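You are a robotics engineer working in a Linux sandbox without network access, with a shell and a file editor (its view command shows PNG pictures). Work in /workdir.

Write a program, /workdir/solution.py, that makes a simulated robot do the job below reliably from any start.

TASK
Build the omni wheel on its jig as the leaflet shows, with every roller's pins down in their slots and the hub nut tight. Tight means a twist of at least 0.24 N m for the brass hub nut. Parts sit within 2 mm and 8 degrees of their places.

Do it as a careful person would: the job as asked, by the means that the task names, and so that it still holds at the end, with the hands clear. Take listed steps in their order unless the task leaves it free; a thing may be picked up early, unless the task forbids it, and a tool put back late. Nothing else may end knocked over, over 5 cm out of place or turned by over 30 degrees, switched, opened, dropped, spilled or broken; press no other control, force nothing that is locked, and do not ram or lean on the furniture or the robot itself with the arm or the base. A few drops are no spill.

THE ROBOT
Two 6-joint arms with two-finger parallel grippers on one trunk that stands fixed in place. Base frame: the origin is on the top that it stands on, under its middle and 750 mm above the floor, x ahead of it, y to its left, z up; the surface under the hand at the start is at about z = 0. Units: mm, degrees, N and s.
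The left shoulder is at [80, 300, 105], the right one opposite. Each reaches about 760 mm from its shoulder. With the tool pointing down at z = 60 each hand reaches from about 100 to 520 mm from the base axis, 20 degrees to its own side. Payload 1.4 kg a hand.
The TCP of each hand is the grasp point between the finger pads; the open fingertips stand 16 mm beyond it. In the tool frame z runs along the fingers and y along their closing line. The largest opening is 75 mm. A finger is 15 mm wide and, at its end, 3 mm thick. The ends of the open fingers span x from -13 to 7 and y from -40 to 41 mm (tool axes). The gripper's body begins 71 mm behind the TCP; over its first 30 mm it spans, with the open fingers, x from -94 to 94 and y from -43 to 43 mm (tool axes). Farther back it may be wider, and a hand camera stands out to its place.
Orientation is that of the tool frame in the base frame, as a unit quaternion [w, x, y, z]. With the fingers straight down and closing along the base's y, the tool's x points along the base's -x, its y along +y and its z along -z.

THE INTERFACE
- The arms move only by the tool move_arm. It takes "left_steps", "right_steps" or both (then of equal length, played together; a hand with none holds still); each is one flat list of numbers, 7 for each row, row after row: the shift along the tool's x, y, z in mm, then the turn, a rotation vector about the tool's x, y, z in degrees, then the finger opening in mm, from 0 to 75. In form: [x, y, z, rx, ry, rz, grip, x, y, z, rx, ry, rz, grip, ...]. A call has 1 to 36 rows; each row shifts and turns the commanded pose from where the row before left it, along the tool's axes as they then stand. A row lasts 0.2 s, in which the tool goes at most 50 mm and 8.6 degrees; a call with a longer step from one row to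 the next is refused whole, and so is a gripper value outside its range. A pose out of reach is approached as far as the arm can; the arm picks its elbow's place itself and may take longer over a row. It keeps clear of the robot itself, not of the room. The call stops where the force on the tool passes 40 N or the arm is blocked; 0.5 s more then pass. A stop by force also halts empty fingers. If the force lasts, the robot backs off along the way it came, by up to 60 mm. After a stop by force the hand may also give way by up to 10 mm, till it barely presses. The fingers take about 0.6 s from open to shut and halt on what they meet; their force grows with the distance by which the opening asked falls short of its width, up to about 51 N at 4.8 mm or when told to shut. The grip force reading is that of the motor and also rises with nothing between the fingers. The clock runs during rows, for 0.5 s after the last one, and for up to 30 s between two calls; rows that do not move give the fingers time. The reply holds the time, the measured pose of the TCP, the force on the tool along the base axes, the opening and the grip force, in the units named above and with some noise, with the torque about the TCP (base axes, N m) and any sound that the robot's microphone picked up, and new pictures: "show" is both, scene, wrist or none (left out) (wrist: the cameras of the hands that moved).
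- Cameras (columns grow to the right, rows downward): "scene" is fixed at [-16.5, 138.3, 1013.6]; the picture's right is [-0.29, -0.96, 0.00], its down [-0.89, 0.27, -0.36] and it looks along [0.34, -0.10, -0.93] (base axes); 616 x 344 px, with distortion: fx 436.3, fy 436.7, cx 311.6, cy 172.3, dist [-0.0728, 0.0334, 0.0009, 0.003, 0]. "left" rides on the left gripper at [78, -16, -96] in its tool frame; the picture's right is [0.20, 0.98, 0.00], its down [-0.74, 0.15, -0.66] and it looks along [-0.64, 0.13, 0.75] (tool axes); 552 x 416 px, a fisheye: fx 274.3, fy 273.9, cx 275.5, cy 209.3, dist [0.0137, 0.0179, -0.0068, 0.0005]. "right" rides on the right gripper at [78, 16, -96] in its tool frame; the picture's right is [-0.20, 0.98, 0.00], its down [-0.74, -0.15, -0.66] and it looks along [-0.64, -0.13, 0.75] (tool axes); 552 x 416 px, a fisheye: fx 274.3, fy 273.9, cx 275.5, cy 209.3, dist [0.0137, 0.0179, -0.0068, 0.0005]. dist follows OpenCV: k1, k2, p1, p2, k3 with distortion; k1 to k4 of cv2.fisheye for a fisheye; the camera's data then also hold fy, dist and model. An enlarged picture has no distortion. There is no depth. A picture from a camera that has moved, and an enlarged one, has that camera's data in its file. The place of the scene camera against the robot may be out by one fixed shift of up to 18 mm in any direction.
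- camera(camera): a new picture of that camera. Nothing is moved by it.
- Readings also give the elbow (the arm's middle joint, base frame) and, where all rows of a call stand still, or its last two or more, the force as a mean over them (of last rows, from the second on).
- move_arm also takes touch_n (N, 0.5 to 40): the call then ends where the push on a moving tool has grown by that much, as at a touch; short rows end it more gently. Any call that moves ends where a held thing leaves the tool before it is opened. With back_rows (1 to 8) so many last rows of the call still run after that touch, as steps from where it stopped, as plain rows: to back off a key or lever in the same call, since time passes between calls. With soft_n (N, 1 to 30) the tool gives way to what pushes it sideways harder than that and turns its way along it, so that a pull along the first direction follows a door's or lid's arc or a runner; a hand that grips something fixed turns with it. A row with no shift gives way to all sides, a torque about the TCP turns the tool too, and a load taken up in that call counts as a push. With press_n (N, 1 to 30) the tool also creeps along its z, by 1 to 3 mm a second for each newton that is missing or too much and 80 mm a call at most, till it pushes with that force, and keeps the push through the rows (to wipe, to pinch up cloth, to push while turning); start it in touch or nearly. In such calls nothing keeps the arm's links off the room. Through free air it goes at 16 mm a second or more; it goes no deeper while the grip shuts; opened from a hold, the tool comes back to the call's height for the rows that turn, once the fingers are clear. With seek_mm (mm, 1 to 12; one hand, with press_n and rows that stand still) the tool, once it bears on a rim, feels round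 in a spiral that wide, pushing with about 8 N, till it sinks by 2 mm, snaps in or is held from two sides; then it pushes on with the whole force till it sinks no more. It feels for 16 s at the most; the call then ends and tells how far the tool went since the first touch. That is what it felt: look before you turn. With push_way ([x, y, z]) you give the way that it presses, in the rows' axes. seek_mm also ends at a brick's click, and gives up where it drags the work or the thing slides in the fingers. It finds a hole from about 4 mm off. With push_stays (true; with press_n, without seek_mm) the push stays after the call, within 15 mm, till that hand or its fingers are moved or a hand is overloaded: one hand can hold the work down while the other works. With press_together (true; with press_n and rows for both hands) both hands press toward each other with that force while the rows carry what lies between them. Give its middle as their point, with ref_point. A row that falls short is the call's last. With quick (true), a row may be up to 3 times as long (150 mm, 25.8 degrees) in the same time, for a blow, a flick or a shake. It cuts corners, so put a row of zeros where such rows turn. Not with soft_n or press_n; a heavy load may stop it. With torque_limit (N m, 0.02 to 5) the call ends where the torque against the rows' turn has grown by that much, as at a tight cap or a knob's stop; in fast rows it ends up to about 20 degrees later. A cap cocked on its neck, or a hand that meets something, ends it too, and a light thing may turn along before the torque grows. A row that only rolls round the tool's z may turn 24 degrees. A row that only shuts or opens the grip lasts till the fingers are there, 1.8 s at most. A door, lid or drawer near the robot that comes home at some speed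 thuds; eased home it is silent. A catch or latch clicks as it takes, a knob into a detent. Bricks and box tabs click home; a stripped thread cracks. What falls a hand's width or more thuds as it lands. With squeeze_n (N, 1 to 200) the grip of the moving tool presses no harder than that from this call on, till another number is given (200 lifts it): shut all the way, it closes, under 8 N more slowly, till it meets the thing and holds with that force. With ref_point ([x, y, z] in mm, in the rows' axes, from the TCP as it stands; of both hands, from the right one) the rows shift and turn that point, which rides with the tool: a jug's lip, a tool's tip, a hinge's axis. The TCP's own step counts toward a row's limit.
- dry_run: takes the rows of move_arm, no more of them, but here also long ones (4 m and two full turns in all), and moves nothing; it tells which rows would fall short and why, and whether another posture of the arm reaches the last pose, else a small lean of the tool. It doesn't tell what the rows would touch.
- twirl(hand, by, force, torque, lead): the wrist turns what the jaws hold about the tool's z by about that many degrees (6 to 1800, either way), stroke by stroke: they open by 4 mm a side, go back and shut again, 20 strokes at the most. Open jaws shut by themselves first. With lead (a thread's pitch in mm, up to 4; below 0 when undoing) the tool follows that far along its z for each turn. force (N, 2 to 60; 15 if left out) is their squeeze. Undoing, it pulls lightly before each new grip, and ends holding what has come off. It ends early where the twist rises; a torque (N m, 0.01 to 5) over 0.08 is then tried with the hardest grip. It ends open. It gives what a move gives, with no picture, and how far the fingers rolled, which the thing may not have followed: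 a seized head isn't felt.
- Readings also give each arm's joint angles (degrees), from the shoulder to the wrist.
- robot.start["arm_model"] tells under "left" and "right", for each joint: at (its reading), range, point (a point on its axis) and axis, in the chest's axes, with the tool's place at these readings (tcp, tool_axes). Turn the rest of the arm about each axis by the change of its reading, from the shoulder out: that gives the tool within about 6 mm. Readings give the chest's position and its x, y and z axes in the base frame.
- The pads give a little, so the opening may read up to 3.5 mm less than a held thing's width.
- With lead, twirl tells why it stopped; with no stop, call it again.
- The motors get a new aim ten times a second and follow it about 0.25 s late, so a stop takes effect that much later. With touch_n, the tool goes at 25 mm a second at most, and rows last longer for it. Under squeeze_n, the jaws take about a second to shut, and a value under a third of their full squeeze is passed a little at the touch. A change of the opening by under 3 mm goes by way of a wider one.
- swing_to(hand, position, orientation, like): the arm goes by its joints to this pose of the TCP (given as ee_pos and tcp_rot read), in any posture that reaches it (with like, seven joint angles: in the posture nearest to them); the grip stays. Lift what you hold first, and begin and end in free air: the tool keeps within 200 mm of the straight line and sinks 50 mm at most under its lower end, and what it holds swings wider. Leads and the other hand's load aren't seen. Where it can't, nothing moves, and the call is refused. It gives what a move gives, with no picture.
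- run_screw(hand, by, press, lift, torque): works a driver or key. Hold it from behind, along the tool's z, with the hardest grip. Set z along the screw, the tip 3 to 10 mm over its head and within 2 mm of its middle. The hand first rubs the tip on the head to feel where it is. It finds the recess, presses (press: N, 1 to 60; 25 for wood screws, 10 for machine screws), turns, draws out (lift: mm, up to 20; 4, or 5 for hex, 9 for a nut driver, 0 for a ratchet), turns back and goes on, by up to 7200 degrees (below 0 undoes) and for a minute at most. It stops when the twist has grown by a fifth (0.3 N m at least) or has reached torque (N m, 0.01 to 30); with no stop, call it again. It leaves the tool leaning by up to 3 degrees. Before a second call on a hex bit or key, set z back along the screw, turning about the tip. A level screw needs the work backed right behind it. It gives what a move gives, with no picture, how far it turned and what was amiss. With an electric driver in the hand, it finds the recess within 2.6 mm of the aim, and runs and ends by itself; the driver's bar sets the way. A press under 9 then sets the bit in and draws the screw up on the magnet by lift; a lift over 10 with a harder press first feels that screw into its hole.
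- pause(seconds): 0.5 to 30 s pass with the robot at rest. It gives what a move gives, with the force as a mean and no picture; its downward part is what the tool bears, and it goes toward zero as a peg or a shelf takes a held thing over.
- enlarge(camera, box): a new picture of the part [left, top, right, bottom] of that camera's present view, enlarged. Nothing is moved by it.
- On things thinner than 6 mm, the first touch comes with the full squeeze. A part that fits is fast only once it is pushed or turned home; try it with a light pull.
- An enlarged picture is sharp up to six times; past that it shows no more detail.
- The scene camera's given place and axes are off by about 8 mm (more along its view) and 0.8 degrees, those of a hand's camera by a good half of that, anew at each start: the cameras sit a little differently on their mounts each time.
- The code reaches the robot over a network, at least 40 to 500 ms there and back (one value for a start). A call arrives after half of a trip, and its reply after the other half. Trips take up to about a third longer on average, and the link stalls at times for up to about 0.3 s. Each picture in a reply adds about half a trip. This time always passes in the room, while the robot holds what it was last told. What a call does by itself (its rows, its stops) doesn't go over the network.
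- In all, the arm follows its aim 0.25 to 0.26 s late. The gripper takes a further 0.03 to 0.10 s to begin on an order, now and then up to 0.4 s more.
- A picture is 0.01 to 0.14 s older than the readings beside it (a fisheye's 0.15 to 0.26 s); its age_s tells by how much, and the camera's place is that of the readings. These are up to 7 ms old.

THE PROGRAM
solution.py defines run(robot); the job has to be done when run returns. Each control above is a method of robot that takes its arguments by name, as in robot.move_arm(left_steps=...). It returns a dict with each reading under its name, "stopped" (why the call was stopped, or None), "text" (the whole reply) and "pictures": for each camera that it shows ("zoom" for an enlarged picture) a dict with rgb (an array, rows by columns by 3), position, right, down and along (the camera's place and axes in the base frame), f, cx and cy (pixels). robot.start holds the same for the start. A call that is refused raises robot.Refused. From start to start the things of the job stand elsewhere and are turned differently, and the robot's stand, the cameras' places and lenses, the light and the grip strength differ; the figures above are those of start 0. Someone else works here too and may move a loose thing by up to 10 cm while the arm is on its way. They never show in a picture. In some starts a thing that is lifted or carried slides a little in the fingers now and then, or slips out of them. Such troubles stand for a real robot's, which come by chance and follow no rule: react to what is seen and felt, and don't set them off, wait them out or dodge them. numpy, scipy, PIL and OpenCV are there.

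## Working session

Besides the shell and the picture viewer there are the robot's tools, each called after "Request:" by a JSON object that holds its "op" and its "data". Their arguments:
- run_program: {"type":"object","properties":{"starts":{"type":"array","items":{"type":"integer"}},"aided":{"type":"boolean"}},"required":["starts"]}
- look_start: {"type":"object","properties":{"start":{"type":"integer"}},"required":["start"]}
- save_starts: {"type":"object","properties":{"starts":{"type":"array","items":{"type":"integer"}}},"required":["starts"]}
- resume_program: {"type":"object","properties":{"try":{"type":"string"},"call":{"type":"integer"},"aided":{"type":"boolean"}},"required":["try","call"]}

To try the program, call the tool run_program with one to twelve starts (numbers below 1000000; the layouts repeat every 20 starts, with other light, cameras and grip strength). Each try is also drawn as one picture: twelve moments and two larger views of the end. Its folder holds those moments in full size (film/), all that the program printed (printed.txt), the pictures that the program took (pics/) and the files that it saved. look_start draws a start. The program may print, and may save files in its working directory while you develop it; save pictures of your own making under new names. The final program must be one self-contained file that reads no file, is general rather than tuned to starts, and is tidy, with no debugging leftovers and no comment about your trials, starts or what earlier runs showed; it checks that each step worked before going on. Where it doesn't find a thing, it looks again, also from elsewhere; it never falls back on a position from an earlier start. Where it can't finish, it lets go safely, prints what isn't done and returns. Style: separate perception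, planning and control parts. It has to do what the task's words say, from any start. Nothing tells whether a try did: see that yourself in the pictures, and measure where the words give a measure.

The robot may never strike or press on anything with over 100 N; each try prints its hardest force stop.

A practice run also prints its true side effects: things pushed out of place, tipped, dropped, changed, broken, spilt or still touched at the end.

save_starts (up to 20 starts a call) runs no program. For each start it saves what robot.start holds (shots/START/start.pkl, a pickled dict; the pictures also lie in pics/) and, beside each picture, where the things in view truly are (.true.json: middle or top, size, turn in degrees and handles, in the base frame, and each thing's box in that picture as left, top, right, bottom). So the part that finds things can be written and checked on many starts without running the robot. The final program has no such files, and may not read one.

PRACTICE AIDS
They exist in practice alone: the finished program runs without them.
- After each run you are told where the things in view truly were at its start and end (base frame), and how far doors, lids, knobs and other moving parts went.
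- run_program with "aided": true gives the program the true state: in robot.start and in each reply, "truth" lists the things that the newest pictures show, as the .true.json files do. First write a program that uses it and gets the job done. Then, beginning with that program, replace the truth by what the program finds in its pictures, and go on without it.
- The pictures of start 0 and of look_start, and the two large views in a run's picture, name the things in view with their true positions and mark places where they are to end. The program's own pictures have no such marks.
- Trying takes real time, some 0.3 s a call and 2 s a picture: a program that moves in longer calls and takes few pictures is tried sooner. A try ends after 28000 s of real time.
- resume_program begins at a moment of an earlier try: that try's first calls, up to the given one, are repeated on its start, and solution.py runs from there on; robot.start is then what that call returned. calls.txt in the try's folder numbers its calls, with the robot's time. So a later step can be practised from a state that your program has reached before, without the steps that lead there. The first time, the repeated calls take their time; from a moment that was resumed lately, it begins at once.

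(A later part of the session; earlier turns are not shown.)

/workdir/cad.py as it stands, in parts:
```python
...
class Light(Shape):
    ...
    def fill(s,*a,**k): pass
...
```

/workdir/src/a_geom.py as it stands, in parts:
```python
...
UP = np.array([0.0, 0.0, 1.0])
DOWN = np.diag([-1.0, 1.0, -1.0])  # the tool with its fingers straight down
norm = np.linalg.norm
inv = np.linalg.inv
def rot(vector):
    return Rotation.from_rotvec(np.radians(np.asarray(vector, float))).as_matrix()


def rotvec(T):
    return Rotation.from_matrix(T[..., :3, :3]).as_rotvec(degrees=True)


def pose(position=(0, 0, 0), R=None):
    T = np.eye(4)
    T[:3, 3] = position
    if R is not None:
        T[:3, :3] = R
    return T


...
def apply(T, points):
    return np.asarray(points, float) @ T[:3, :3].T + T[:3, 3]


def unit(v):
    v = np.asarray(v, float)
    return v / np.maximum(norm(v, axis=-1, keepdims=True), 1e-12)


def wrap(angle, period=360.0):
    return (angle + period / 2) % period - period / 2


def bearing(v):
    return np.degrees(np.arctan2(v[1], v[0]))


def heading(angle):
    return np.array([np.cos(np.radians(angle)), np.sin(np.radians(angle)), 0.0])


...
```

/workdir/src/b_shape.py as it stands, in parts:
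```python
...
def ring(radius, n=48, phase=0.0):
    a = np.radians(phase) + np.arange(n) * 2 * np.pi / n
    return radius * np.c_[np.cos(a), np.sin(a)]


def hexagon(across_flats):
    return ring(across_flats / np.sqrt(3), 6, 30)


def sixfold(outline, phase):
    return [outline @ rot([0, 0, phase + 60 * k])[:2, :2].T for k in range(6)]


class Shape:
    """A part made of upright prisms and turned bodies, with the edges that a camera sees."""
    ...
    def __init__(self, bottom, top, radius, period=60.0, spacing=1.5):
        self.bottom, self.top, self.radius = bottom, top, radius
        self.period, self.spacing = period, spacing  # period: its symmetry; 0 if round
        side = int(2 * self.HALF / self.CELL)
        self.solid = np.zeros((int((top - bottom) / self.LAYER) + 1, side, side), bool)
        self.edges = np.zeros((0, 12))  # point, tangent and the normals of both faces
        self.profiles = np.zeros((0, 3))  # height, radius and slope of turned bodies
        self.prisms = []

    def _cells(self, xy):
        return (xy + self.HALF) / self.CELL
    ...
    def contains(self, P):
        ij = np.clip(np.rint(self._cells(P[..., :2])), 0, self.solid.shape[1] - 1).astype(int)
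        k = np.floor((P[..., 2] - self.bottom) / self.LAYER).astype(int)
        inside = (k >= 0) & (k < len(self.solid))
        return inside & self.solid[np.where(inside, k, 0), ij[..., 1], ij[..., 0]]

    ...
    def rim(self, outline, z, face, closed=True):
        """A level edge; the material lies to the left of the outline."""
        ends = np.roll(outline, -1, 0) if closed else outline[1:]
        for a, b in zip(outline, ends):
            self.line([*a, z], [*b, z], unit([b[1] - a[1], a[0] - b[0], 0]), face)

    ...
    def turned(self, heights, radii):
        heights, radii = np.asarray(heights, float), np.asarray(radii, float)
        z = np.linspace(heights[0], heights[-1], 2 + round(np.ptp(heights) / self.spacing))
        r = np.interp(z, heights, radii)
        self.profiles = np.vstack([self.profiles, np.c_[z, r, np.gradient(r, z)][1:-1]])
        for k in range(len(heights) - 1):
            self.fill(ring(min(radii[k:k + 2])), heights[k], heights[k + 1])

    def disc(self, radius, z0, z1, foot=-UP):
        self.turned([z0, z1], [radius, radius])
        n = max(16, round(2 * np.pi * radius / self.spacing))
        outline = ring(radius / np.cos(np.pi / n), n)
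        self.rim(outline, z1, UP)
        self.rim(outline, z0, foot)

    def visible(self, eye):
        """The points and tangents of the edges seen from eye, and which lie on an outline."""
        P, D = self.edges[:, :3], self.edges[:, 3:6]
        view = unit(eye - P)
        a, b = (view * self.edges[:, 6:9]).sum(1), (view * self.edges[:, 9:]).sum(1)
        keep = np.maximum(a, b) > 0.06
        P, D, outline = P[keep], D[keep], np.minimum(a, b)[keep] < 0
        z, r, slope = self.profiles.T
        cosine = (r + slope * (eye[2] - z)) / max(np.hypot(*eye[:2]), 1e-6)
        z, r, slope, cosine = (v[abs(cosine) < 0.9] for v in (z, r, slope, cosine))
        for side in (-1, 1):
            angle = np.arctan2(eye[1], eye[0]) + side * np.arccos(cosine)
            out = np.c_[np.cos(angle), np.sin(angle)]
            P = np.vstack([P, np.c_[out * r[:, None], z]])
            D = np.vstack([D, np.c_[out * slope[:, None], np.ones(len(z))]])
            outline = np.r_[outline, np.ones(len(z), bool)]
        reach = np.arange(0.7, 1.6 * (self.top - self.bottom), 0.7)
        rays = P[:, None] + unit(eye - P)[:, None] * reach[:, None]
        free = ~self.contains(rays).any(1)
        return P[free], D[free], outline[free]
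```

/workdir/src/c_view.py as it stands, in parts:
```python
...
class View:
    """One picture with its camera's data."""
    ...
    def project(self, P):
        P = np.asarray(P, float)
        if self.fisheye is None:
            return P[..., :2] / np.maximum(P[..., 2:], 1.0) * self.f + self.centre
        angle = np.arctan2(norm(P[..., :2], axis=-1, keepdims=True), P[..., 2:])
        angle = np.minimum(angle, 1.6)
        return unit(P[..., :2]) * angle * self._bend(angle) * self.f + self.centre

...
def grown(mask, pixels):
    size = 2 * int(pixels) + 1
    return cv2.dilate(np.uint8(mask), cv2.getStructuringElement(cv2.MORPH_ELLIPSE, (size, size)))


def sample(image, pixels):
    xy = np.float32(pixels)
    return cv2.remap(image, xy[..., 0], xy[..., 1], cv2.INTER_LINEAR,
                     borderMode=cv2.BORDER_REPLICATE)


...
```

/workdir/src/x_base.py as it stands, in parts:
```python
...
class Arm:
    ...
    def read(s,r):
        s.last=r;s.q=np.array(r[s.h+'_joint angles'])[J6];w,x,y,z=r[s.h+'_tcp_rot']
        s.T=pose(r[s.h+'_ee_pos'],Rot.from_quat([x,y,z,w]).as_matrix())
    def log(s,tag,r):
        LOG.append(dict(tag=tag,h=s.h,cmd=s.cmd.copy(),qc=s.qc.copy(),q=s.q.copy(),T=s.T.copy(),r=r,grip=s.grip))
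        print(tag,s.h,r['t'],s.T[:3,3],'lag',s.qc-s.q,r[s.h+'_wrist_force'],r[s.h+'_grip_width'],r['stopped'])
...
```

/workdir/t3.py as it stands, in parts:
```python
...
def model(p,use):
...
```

View /workdir/v/a.png

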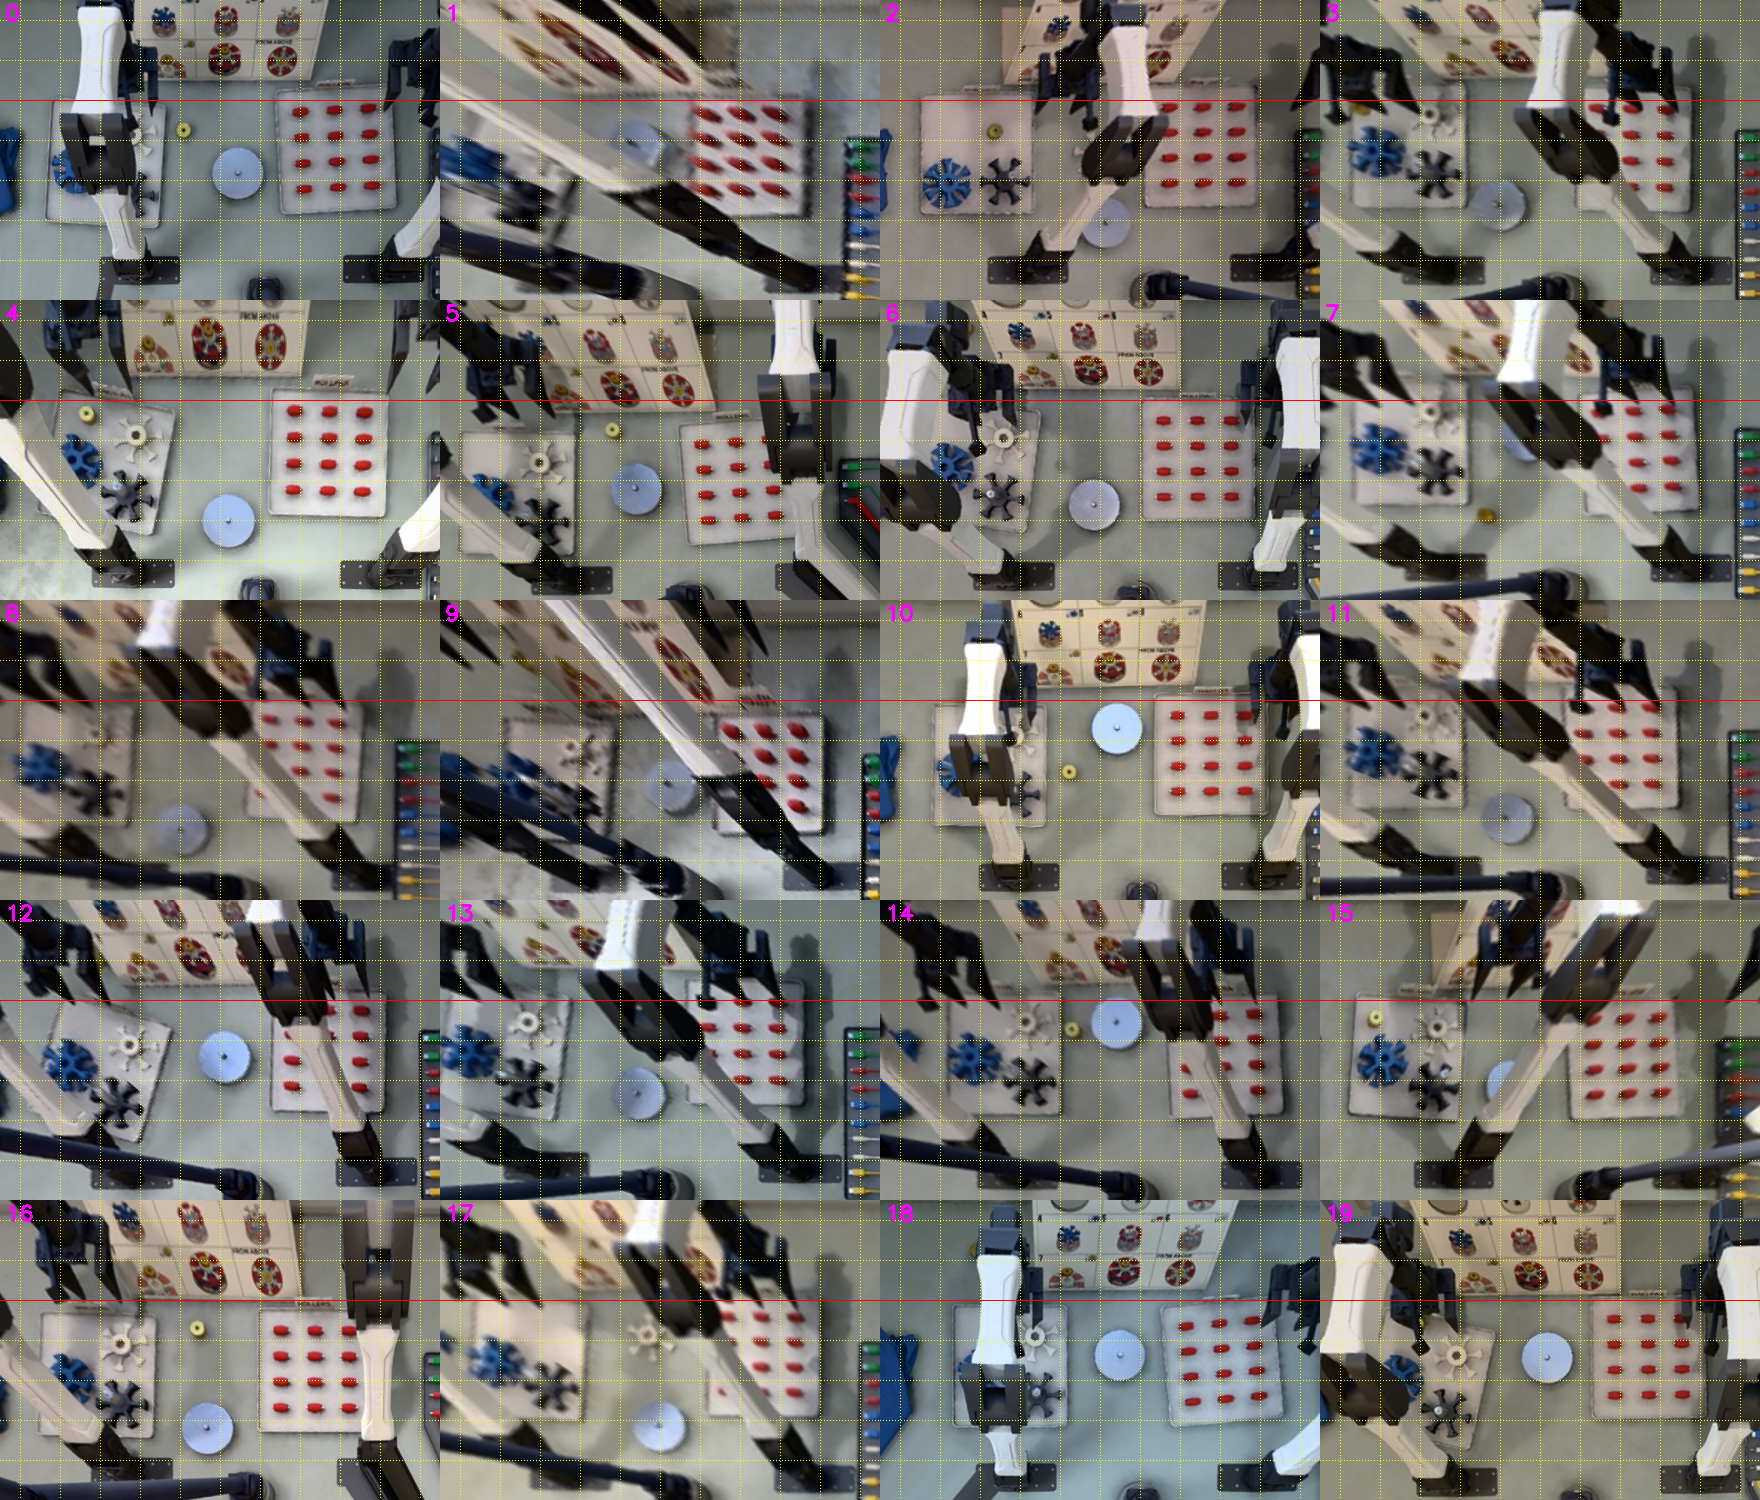

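```bash
cd /workdir; python3 - <<'EOF'
s=open('src/b_shape.py').read()
s=s[:s.index('    def visible(self, eye):')]
s=s.replace("        self.prisms = []\n","        self.prisms = []\n        self.members = []  # the parts of an assembly, with their poses\n")
s+='''    def stack(self, part, height):
        self.members.append((part, pose([0, 0, height])))
        first = round((height - self.bottom) / self.LAYER)
        self.solid[first:first + len(part.solid)] |= part.solid

    def lay(self, part, T):
        """Adds a turned part that lies on its side."""
        self.members.append((part, T))
        along, radii = part.profiles[:, :2].T
        for z in np.arange(-radii.max() + 0.5, radii.max() - 1, 1.0):
            half = np.sqrt(np.maximum(radii ** 2 - max(abs(z), abs(z + 1)) ** 2, 0))
            side = half[:, None] * np.cross(UP, T[:3, 2])
            middle = T[:3, 3] + along[:, None] * T[:3, 2]
            outline = np.vstack([middle + side, (middle - side)[::-1]])[:, :2]
            self.fill(outline, T[2, 3] + z, T[2, 3] + z + 1)

    def facing(self, eye):
        P, D = self.edges[:, :3], self.edges[:, 3:6]
        view = unit(eye - P)
        a, b = (view * self.edges[:, 6:9]).sum(1), (view * self.edges[:, 9:]).sum(1)
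        keep = np.maximum(a, b) > 0.06
        found = [(P[keep], D[keep], np.minimum(a, b)[keep] < 0)]
        z, r, slope = self.profiles.T
        cosine = (r + slope * (eye[2] - z)) / max(np.hypot(*eye[:2]), 1e-6)
        z, r, slope, cosine = (v[abs(cosine) < 0.9] for v in (z, r, slope, cosine))
        for side in (-1, 1):
            angle = np.arctan2(eye[1], eye[0]) + side * np.arccos(cosine)
            out = np.c_[np.cos(angle), np.sin(angle)]
            found.append((np.c_[out * r[:, None], z], np.c_[out * slope[:, None], np.ones(len(z))],
                          np.ones(len(z), bool)))
        for part, T in self.members:
            P, D, outline = part.facing(apply(inv(T), eye))
            thin = slice(None, None, max(1, round(self.spacing / part.spacing)))
            found.append((apply(T, P[thin]), D[thin] @ T[:3, :3].T, outline[thin]))
        return [np.concatenate(column) for column in zip(*found)]

    def visible(self, eye):
        """The points and tangents of the edges seen from eye, and which lie on an outline."""
        P, D, outline = self.facing(eye)
        view = unit(eye - P)
        free = np.arange(len(P))
        reach = np.arange(0.9, 1.5 * (self.top - self.bottom), 0.8)
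        for part in np.array_split(reach, 1 + len(reach) // 12):
            rays = P[free, None] + view[free, None] * part[:, None]
            free = free[~self.contains(rays).any(1)]
        return P[free], D[free], outline[free]


# All parts share one frame: the origin under the axis, hexagon corners at 30 degrees.
RIM, BOSS, SPOKE = 58.8, 23.9, 3.93  # radii, and a spoke's half width
GAP, SLOT, SLOT_END = 17.83, 2.3, 23.25  # half widths of a roller's gap and slots
ROLLER_CIRCLE, ROLLER_RADIUS, ROLLER_END, ROLLER_HALF, PIN = 50.0, 9.88, 7.5, 17.0, 2.0
# Heights over the jig's foot.
HUB_SEAT, MIDDLE_SEAT, COVER_SEAT, NUT_SEAT = 16.0, 31.7, 53.2, 66.8
PEG_TOP, SHAFT_TOP, STUD_TOP = 25.8, 66.0, 76.0
SLOT_TOPS = (31.5, 53.0)
PIN_SUNK = 3.0  # a seated roller's axis under the top of its slots
TRAY_FLOOR = 4.0


def spoke_outline(slotted):
    out, across = heading(30)[:2], heading(-60)[:2]
    half = [[np.sqrt(BOSS ** 2 - SPOKE ** 2), SPOKE], [2 * GAP + SPOKE * np.sqrt(3), SPOKE]]
    if slotted:
        half += [(ROLLER_CIRCLE + a) * out + b * across
                 for a, b in ((-SLOT, GAP), (-SLOT, SLOT_END), (SLOT, SLOT_END), (SLOT, GAP))]
    corner = 30 - np.degrees(np.arcsin(GAP / RIM))
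    half = np.array(half + [RIM * heading(a)[:2] for a in np.linspace(corner, 0, 4)[:-1]])
    return np.vstack([half * [1, -1], [[RIM, 0]], half[::-1]])


def add_spokes(shape, phase, z0, z1, slotted):
    for plain, cut in zip(sixfold(spoke_outline(False), phase),
                          sixfold(spoke_outline(slotted), phase)):
        shape.fill(cut, z0, z1)
        if slotted:
            shape.fill(plain, z0, z1 - PIN_SUNK - PIN)
        shape.rim(cut, z1, UP, closed=False)
        shape.rim(plain, z0, -UP, closed=False)
        shape.corners(plain[1:-1], z0, z1)


def add_post(shape, width, z0, z1):
    """A hexagonal post with a chamfered end."""
    body, end, shoulder = hexagon(width), hexagon(width - 2.9), z1 - 2.35
    shape.fill(body, z0, shoulder)
    shape.fill(end, shoulder, z1)
    shape.rim(body, z0, -UP)
    shape.corners(body, z0, shoulder)
    shape.rim(body, shoulder, UP)
    shape.rim(end, z1, UP)


def add_bore(shape, outline, top):
    shape.fill(outline, -1, top + 1, hole=True)
    shape.rim(outline[::-1], top, UP)
    shape.rim(outline[::-1], 0, -UP)


def draw_peg():
    shape = Shape(0, 26, 12, spacing=0.4)
    add_post(shape, 12.0, HUB_SEAT, PEG_TOP)
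    return shape


def draw_jig():
    shape = Shape(0, 16, 61.5, period=0)
    shape.disc(61.5, 0, HUB_SEAT)
    return shape


def draw_hub():
    shape = Shape(0, 60, RIM)
    add_spokes(shape, 0, 0, SLOT_TOPS[0] - HUB_SEAT, slotted=True)
    shape.disc(BOSS, 0, MIDDLE_SEAT - HUB_SEAT)
    add_post(shape, 20.0, MIDDLE_SEAT - HUB_SEAT, SHAFT_TOP - HUB_SEAT)
    shape.turned([SHAFT_TOP - HUB_SEAT, STUD_TOP - HUB_SEAT - 1], [4.8, 4.8])
    shape.rim(ring(4.0, 20), STUD_TOP - HUB_SEAT, UP)
    return shape


def draw_middle():
    shape = Shape(0, 22, RIM)
    add_spokes(shape, 0, 0, 4.0, slotted=False)
    add_spokes(shape, 30, 8.3, SLOT_TOPS[1] - MIDDLE_SEAT, slotted=True)
    shape.disc(BOSS, 0, COVER_SEAT - MIDDLE_SEAT)
    add_bore(shape, hexagon(20.45), COVER_SEAT - MIDDLE_SEAT)
    return shape


def draw_cover():
    shape = Shape(0, 14, RIM)
    add_spokes(shape, 30, 0, 4.0, slotted=False)
    shape.disc(BOSS, 0, NUT_SEAT - COVER_SEAT)
    add_bore(shape, hexagon(20.45), NUT_SEAT - COVER_SEAT)
    return shape


def draw_nut():
    shape = Shape(0, 14, 18, period=0, spacing=0.7)
    shape.disc(17.6, 0, 14)
    add_bore(shape, ring(5.0, 44), 14)
    return shape


def draw_roller():
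    """The red barrel, with its axis along z."""
    shape = Shape(-17, 17, 23, period=0, spacing=0.6)
    z = np.linspace(-ROLLER_HALF, ROLLER_HALF, 15)
    shape.turned(z, ROLLER_RADIUS - (ROLLER_RADIUS - ROLLER_END) * (z / ROLLER_HALF) ** 2)
    for side in (-1, 1):
        shape.rim(ring(ROLLER_END, 72), side * ROLLER_HALF, side * UP)
    return shape


def lying(position, angle):
    """The pose of a level roller whose axis has that bearing; its x points down."""
    return pose(position, rot([0, 0, angle]) @ rot([0, 90, 0]))


def roller_seat(layer, slot):
    angle = 60 * slot + (30, 0)[layer]
    return lying(ROLLER_CIRCLE * heading(angle) + UP * (SLOT_TOPS[layer] - PIN_SUNK), angle + 90)


PEG, JIG, HUB, MIDDLE, COVER = draw_peg(), draw_jig(), draw_hub(), draw_middle(), draw_cover()
NUT, ROLLER = draw_nut(), draw_roller()
SEATS = {HUB: HUB_SEAT, MIDDLE: MIDDLE_SEAT, COVER: COVER_SEAT, NUT: NUT_SEAT}
NAMES = {JIG: "the jig", HUB: "the grey hub plate", MIDDLE: "the blue middle plate",
         COVER: "the white cover plate", NUT: "the brass hub nut", ROLLER: "a roller"}


def draw_wheel(parts, rollers):
    """The jig with what has been put on it."""
    shape = Shape(0, max([HUB_SEAT] + [SEATS[p] + p.top for p in parts]) + 1, JIG.radius,
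                  period=60.0 if parts else 0)
    shape.stack(JIG, 0)
    for part in parts:
        shape.stack(part, SEATS[part])
    for layer, slot in rollers:
        shape.lay(ROLLER, roller_seat(layer, slot))
    return shape


# A finger in the tool's frame, level by level: z, back x, front x and thickness.
FINGER = np.array([[15.0, -8, 5, 3], [8, -13, 10, 4.3], [0, -18, 13, 5.3], [-12, -25, 14, 7],
                   [-48, -45, 16, 22], [-68, -80, 17, 23]])
APEX = np.array([5.0, 1.7, 14.5])  # the tip as the hand's camera sees it; y from the pad


def finger_levels(width, side):
    return np.array([[(x, side * (width / 2 + y), z) for x in (back, front) for y in (0, thick)]
                     for z, back, front, thick in FINGER])


'''
open('src/b_shape.py','w').write(s)
EOF
cat > src/d_find.py <<'EOF'
# =============================================================================
# Perception: the robot's own fingers
# =============================================================================


def hand_mask(view, mount, width, margin):
    """What the gripper hides from its camera, with a margin in mm."""
    mask = np.zeros_like(view.hidden)
    solids = [np.array([(x, y, z) for x in (-94, 17) for y in (-46, 46) for z in (-62, -90)])]
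    for side in (-1, 1):
        levels = finger_levels(width, side)
        solids += [np.vstack(pair) for pair in zip(levels, levels[1:])]
    for corners in solids:
        pixels = np.clip(view.project(apply(inv(mount), corners)), -20000, 20000)
        cv2.fillConvexPoly(mask, cv2.convexHull(np.int32(pixels)), 1)
    return grown(mask, 1 + margin * view.f[0] / 120)


def apex_point(side, width):
    return np.array([APEX[0], side * (width / 2 + APEX[1]), APEX[2]])


def find_fingertip(view, mount, side, width):
    """The ray to a fingertip, which is dark before the table; None if it isn't clear."""
    middle = apex_point(side, width)
    back = unit(np.cross((middle - mount[:3, 3]) * [1, 0, 1], [0, 1, 0]))
    s = np.arange(-16, 16, 0.1)
    grid = middle + s[:, None, None] * back + s[None, :, None] * np.array([0.0, 1.0, 0.0])
    light = sample(view.rgb, view.project(apply(inv(mount), grid))).max(2)
    dark = light < np.percentile(light, [2, 65]).mean()
    _, labels, boxes, _ = cv2.connectedComponentsWithStats(np.uint8(dark))
    for k, (_, top, _, height, _) in list(enumerate(boxes))[1:]:
        if top > 0 and top + height == len(s) and height > 40:
            near, farther = (np.flatnonzero(labels[top + row] == k) for row in (15, 40))
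            if 30 <= len(near) <= 58 and 38 <= len(farther) <= 95:
                return unit(apply(inv(mount), grid[top, near].mean(0)))
    return None


def fit_mount(mount, sightings):
    """The camera's pose on the tool from (side, width, ray) of fingertips, and the worst miss."""
    def moved(x):
        return pose(mount[:3, 3] + x[:3], rot(x[3:]) @ mount[:3, :3])

    def misses(x):
        tips = apply(inv(moved(x)), [apex_point(side, width) for side, width, _ in sightings])
        rays = np.array([ray for _, _, ray in sightings])
        return np.r_[(tips - rays * norm(tips, axis=1)[:, None]).ravel(), 0.2 * x[3:]]

    x = np.zeros(6)
    for _ in range(4):
        x -= np.linalg.lstsq(jacobian(misses, x), misses(x), rcond=None)[0]
    return moved(x), abs(misses(x)).max()


EOF
cat >> src/a_geom.py <<'EOF'
def jacobian(function, x):
    here = function(x)
    return np.array([(function(x + 1e-3 * e) - here) / 1e-3 for e in np.eye(len(x))]).T


EOF
cat > src/e_kin.py <<'EOF'
# =============================================================================
# Planning: an arm's kinematics, corrected by what its camera sees
# =============================================================================

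JOINTS = [0, 1, 3, 4, 5, 6]  # the readings' third joint doesn't exist on this arm
BASE, SHOULDER, ELBOW, PITCH, SWAY, ROLL = range(6)
ELBOW_STRAIGHT = 14.0


class Chain:
    """The arm as its readings have it."""

    def __init__(self, model, chest):
        self.home = np.array(model["at"])[JOINTS]
        self.points = np.array(model["point"])[JOINTS] + chest
        self.axes = unit(np.array(model["axis"])[JOINTS])
        self.low, self.high = np.array(model["range"], float)[JOINTS].T
        self.low[ELBOW] = ELBOW_STRAIGHT + 3
        axes = Rotation.from_matrix(np.array(model["tool_axes"]).T).as_matrix()
        self.home_tool = pose(np.array(model["tcp"]) + chest, axes)
        self.foot = self.points[BASE] * [1, 1, 0]

    def links(self, q):
        """The tool's pose, and a point on each joint's axis and the axis."""
        T, points, axes = np.eye(4), [], []
        for point, axis, R in zip(self.points, self.axes, rot(self.axes * (q - self.home)[:, None])):
            points.append(apply(T, point))
            axes.append(T[:3, :3] @ axis)
            T = T @ pose(point - R @ point, R)
        return T @ self.home_tool, np.array(points), np.array(axes)

    def tool(self, q):
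        return self.links(q)[0]

    def rates(self, q):
        """The tool's shift and turn for a degree of each joint."""
        T, points, axes = self.links(q)
        return np.vstack([np.radians(np.cross(axes, T[:3, 3] - points)).T, axes.T])


class Kinematics:
    """The arm as it truly stands. A Kalman filter learns its errors from parts that lie still."""

    # Joint zeros (6), sag of the three lifting joints, the stand's tilt (2) and height,
    # and the shift (3) and turn (3) of the tool with its camera.
    SPREAD = [0.3, 1.5, 1.5, 3, 2, 2, 0.5, 0.5, 0.5, 0.7, 0.7, 3, 2, 2, 2, 0.4, 0.6, 0.4]

    def __init__(self, chain, mount):
        self.chain, self.mount = chain, mount
        self.state = np.zeros(len(self.SPREAD))
        self.cover = np.diag(np.square(self.SPREAD))
        self.marks = {}

    def tool(self, q, state=None):
        x = self.state if state is None else state
        T, points, axes = self.chain.links(q)
        levers = -np.cross(axes, apply(T, [-44, 0, -150]) - points)[:, 2] / 300
        T = self.chain.tool(q + x[:6] + np.r_[0, x[6:9], 0, 0] * levers)
        stand = pose(self.chain.foot + x[11] * UP, rot([x[9], x[10], 0])) @ pose(-self.chain.foot)
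        return stand @ T @ pose(x[12:15], rot(x[15:18]))

    def camera(self, q, state=None):
        return self.tool(q, state) @ self.mount

    def joints(self, goal, near=None):
        """The readings at which the tool truly has that pose; None if it is out of reach."""
        chain = self.chain
        if near is None:
            way, side = bearing(goal[:3, 3] - chain.foot), chain.axes[BASE, 2]
            near = [side * way, 30, 80, 65, 90, side * wrap(way - bearing(-goal[:3, 0]))]
        q = np.array(near, float)
        for _ in range(16):
            T = self.tool(q)
            miss = np.r_[goal[:3, 3] - T[:3, 3], rotvec(goal[:3, :3] @ T[:3, :3].T)]
            if abs(miss).max() < 0.02:
                return q
            step = np.linalg.lstsq(chain.rates(q + self.state[:6]), miss, rcond=None)[0]
            last, q = q, np.clip(q + step * min(1, 30 / abs(step).max()), chain.low, chain.high)
            if abs(q - last).max() < 1e-3:
                break
        return None

    def lifted(self, q, height, point=(0, 0, 12)):
        """The joints with that point of the tool raised by the shoulder alone."""
        q = np.array(q, float)
        goal = apply(self.tool(q), point)[2] + height
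        for _ in range(4):
            q[SHOULDER] += (goal - apply(self.tool(q), point)[2]) / self.chain.rates(q)[2, SHOULDER]
        return q

    def _new_mark(self, name, T, floor):
        if name not in self.marks:
            self.marks[name] = len(self.state)
            self.state, self.cover = np.pad(self.state, (0, 4)), np.pad(self.cover, (0, 4))
        mark = slice(self.marks[name], self.marks[name] + 4)
        self.state[mark] = [T[0, 3], T[1, 3], np.mean(floor), bearing(T[:3, 0])]
        self.cover[mark, :] = self.cover[:, mark] = 0
        self.cover[mark, mark] = np.diag(np.square([100, 100, 0.2 + np.ptp(floor) / 2, 30]))

    def learn(self, name, q, seen, floor, period):
        """Takes in a level part, seen at that pose in the camera; floor bounds its foot's height."""
        noise = np.diag(np.square([0.5, 0.5, 0.5, 0.15, 0.15, 0.15] if period else
                                  [0.6, 0.6, 0.7, 0.6, 0.6, 1e4]))

        def misses(x):
            T, mark = self.camera(q, x) @ seen, x[self.marks[name]:]
            turn = wrap(bearing(T[:3, 0]) - mark[3], 60)
            return np.r_[T[:3, 3] - mark[:3], np.degrees(T[:2, 2]), turn]

        for anew in (name not in self.marks, True):  # a part that doesn't agree has been moved
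            if anew:
                self._new_mark(name, self.camera(q) @ seen, floor)
            x = self.state
            for _ in range(2):
                H = jacobian(misses, x)
                miss, S = misses(x) + H @ (self.state - x), H @ self.cover @ H.T + noise
                gain = self.cover @ H.T @ inv(S)
                x = self.state - gain @ miss
            if miss @ inv(S) @ miss < 30:
                self.state, self.cover = x, self.cover - gain @ S @ gain.T
                return


EOF
cat > src/g_arm.py <<'EOF'
# =============================================================================
# Control: one arm
# =============================================================================


class Trouble(Exception):
    """A step didn't work; it may be tried again."""


class Arm:
    """Drives an arm by its joints, whose friction makes each trail its aim by a learnt angle."""

    RUN_UP = np.array([2.0, 4.8, 3.4, -3.2, 3.0, 3.0])  # every precise stop is made from this side

    def __init__(self, robot, side):
        self.robot, self.side = robot, side
        self.chain = Chain(robot.start["arm_model"][side], np.array(robot.start["chest position"]))
        self.lag = {1: np.array([0.4, 0.9, 0.8, 0.8, 0.7, 0.7]),
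                    -1: np.array([-0.4, -1.3, -0.7, -0.8, -0.7, -0.7])}
        self.breakaway = {1: np.array([1.2, 1.25, 0.9]), -1: np.array([1.2, 1.25, 0.9])}
        self._read(robot.pause(seconds=0.5))
        self.grip = float(np.clip(self.width, 0, 75))
        self.wide = View(robot.camera(camera=side)["pictures"][side])
        self.kin = Kinematics(self.chain, inv(self.chain.tool(self.q)) @ self.wide.read)
        self.finger_margin = 10.0
        self.reset_aim()

    # --- readings

    def _read(self, reply):
        self.reply = reply
        q = np.array(reply[self.side + "_joint angles"])[JOINTS]
        J = self.chain.rates(q)[:3]  # the position has finer digits than the angles
        miss = reply[self.side + "_ee_pos"] - self.chain.tool(q)[:3, 3]
        self.q = q + J.T @ np.linalg.solve(J @ J.T + 16 * np.eye(3), miss)
        self.width = reply[self.side + "_grip_width"]

    @property
    def tool(self):
        return self.kin.tool(self.q)

    def _view(self, picture):
        view = View(picture)
        view.pose = self.kin.camera(self.q)
        view.hidden = hand_mask(view, self.kin.mount, self.width, self.finger_margin)
        return view

    def picture(self):
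        return self._view(self.robot.camera(camera=self.side)["pictures"][self.side])

    def enlarged(self, points):
        """A picture that just takes in these points of the room."""
        X = apply(inv(self.kin.camera(self.q)), points)
        xy = np.clip(X[:, :2] / np.maximum(X[:, 2:], 20), -1.1, 1.1)
        xs, ys = np.linspace(xy.min(0), xy.max(0), 3).T
        grid = self.wide.project([[(x, y, 1) for x in xs] for y in ys])
        low = np.array([grid[:, 0, 0].max(), grid[0, :, 1].max()])
        high = np.array([grid[:, 2, 0].min(), grid[2, :, 1].min()])
        half = np.maximum((high - low) / 2, 44)
        middle = np.clip((low + high) / 2, 20, self.wide.size - 20)
        box = np.r_[np.maximum(middle - half, 0), np.minimum(middle + half, self.wide.size)]
        reply = self.robot.enlarge(camera=self.side, box=[int(v) for v in box])
        return self._view(reply["pictures"]["zoom"])

    # --- moves

    def reset_aim(self):
        """Sets the aim to where the arm is, so that steps can be reckoned from it."""
        self.aim = np.clip(self.q, self.chain.low + 0.5, self.chain.high - 0.5)
        T = self.chain.tool(self.aim)
        self._read(self.robot.swing_to(
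            hand=self.side, position=T[:3, 3].tolist(), like=np.insert(self.aim, 2, 0).tolist(),
            orientation=np.roll(Rotation.from_matrix(T[:3, :3]).as_quat(), 1).tolist()))
        self.settled = False

    def _send(self, rows, **options):
        self._read(self.robot.move_arm(**{self.side + "_steps": np.ravel(rows).tolist()}, **options))
        return self.reply["stopped"]

    def _back_out(self):
        """After a stop the aim isn't known: goes up by plain steps and sets it anew."""
        T = self.chain.tool(self.q)
        up = T[:3, :3].T @ unit(UP - 0.6 * T[:3, 2]) * np.clip(125 - T[2, 3], 0, 70) / 6
        self._send([[*up, 0, 0, 0, self.grip]] * 6)
        self.reset_aim()

    def play(self, aims, still=2, **options):
        """Sends the aim through these joint angles, a row for each unless the step is too long."""
        rows, here = [], self.chain.tool(self.aim)
        for aim in aims:
            aim = np.clip(aim, self.chain.low + 0.5, self.chain.high - 0.5)
            whole = inv(here) @ self.chain.tool(aim)
            n = 1 + int(max(norm(whole[:3, 3]) / 36, norm(rotvec(whole)) / 7.2,
                            abs(aim - self.aim).max() / 9))
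            for q in np.linspace(self.aim, aim, n + 1)[1:]:
                step = inv(here) @ self.chain.tool(q)
                here = here @ step
                if norm(step[:3, 3]) > 49 or norm(rotvec(step)) > 8.5:
                    half = pose(step[:3, 3] / 2, rot(rotvec(step) / 2))
                    rows.append([*half[:3, 3], *rotvec(half), self.grip])
                    step = inv(half) @ step
                rows.append([*step[:3, 3], *rotvec(step), self.grip])
            self.aim, self.settled = aim, False
        rows += [[0, 0, 0, 0, 0, 0, self.grip]] * still
        for first in range(0, len(rows), 36):
            stopped = self._send(rows[first:first + 36], **options)
            if stopped:
                self._back_out()
                raise Trouble(f"the {self.side} arm stopped: {stopped}")

    def set_grip(self, opening, squeeze=None):
        self.grip = float(opening)
        self.play([], still=6 if squeeze else 2, **({"squeeze_n": squeeze} if squeeze else {}))

    def led(self, path):
        """Aims that lead each joint along the path by as much as it trails."""
        aims, last, lead = [], self.q, np.clip(self.aim - self.q, self.lag[-1], self.lag[1])
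        for q in path:
            lead = np.select([q - last > 0.05, q - last < -0.05], [self.lag[1], self.lag[-1]], lead)
            aims.append(q + lead)
            last = q
        return aims

    def follow(self, path, **options):
        self.play(self.led(path), **options)

    def settle(self, q, via=()):
        """Comes to rest at q with every joint's friction and play taken up the same way."""
        ways = np.sign(self.RUN_UP)
        aim = q + np.where(ways > 0, self.lag[1], self.lag[-1])
        self.play(self.led(via) + [aim - self.RUN_UP * k for k in (1, 1, 2 / 3, 1 / 3, 0)])
        for way in (1, -1):
            self.lag[way] += 0.6 * (ways == way) * np.clip(self.aim - self.q - self.lag[way], -1, 1)
        self.settled = True

    def swing_shoulder(self, angle, pace=0.7):
        """Raises or lowers the tool by the shoulder alone: friction holds the other joints."""
        aim = self.aim.copy()
        aim[SHOULDER] = angle + self.lag[1 if angle > self.q[SHOULDER] else -1][SHOULDER]
        self.play(np.linspace(self.aim, aim, 2 + int(abs(aim - self.aim).max() / pace))[1:])

    def tap_wrist(self, rest, turns):
        """Jogs the wrist's joints from rest by these small angles, with one short pulse."""
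        ways = np.sign(turns)
        breakaway = np.where(ways > 0, self.breakaway[1], self.breakaway[-1])
        before, pulse, after = (np.r_[self.aim[:PITCH], rest + offset] for offset in
                                (0, ways * breakaway + turns / TAP_GAIN, turns))
        self.play([before, pulse, after])

    def learn_tap(self, wanted, got):
        for way in (1, -1):
            change = np.clip(0.4 * way * (wanted - got) / TAP_GAIN, -0.25, 0.25)
            self.breakaway[way] = np.clip(self.breakaway[way] + change * (way * wanted > 0), 0.4, 2.5)


TAP_GAIN = 0.42

EOF
cat > src/z_dev.py <<'EOF'


# ---- dev harness
import pickle as _pk, traceback as _tb
np.set_printoptions(precision=2, suppress=True, linewidth=170)
_run = run
class _Rec:
    def __init__(s, r): s._r = r; s.log = []; s.start = r.start; s.Refused = r.Refused; s.n = 0; s.t = 0; s.truth = r.start.get('truth')
    def __getattr__(s, name):
        def f(**k):
            try: r = getattr(s._r, name)(**k)
            except s.Refused as e: s.log.append((name, k, str(e))); raise
            c = dict(r); c['pictures'] = {n: {a: b for a, b in p.items() if a != 'rgb'} for n, p in r['pictures'].items()}
            s.log.append((name, k, c)); s.t = r.get('t', s.t)
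            if r['pictures']: s.n += 1; s.truth = r.get('truth')
            extra = [l for l in r['text'].split('\n') if not l.startswith(('t:', 'left', 'right', 'chest', 'taken')) and 'times;' not in l]
            if extra: print('   !!', len(s.log), name, extra)
            return r
        return f
def dbg(*a): print(f'[c{len(_R.log)} p{_R.n} t{_R.t:.0f}]', *[round(float(x), 2) if isinstance(x, (float, np.floating)) else x for x in a])
def run(robot):
    global _R
    _R = _Rec(robot)
    try: _run(_R)
    except Exception: print(_tb.format_exc())
    finally:
        if not getattr(robot, 'replay', 0): _pk.dump(({k: v for k, v in robot.start.items() if k != 'pictures'}, _R.log), open('rec.pkl', 'wb'))
        print(' ' * 3000)
EOF
cat > src/x4.py <<'EOF'
def run(robot):
    for side,sg in (('left',1),('right',-1)):
        a=Arm(robot,side)
        def P(r,b,z=145,yaw=0): return pose(a.chain.foot+r*heading(b)+z*UP,rot([0,0,b+yaw])@DOWN)
        a.settle(a.kin.joints(P(230,-75*sg,130)))
        S=[]
        for w in (75,22):
            a.set_grip(w);v=a.enlarged(apply(a.tool,[[x,y,14] for x in (-20,30) for y in (-w/2-18,w/2+18)]))
            for s in (-1,1):
                r=find_fingertip(v,a.kin.mount,s,a.width)
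                if r is not None: S.append((s,a.width,r))
        m,e=fit_mount(a.kin.mount,S);dbg(side,len(S),e,m[:3,3]-a.kin.mount[:3,3],rotvec(m@inv(a.kin.mount)))
        a.set_grip(75)
        for r,b in (((190,-55),(340,-40),(340,5),(190,20)) if sg>0 else ((340,60),(330,25),(200,25))):
            a.settle(a.kin.joints(P(r,b)));a.picture()
EOF
cat > mk.sh <<'EOF'
#!/bin/sh
cd /workdir/src; cat [a-w]_*.py "$@" > ../solution.py; cd ..; python3 -c "import solution"
EOF
chmod +x mk.sh; mv src/x_base.py src/xbase.py; sed -i 's/x_base/xbase/' cad.py; time ./mk.sh x4.py z_dev.py
```

```text
real	0m1.116s
user	0m0.936s
sys	0m0.220s
```

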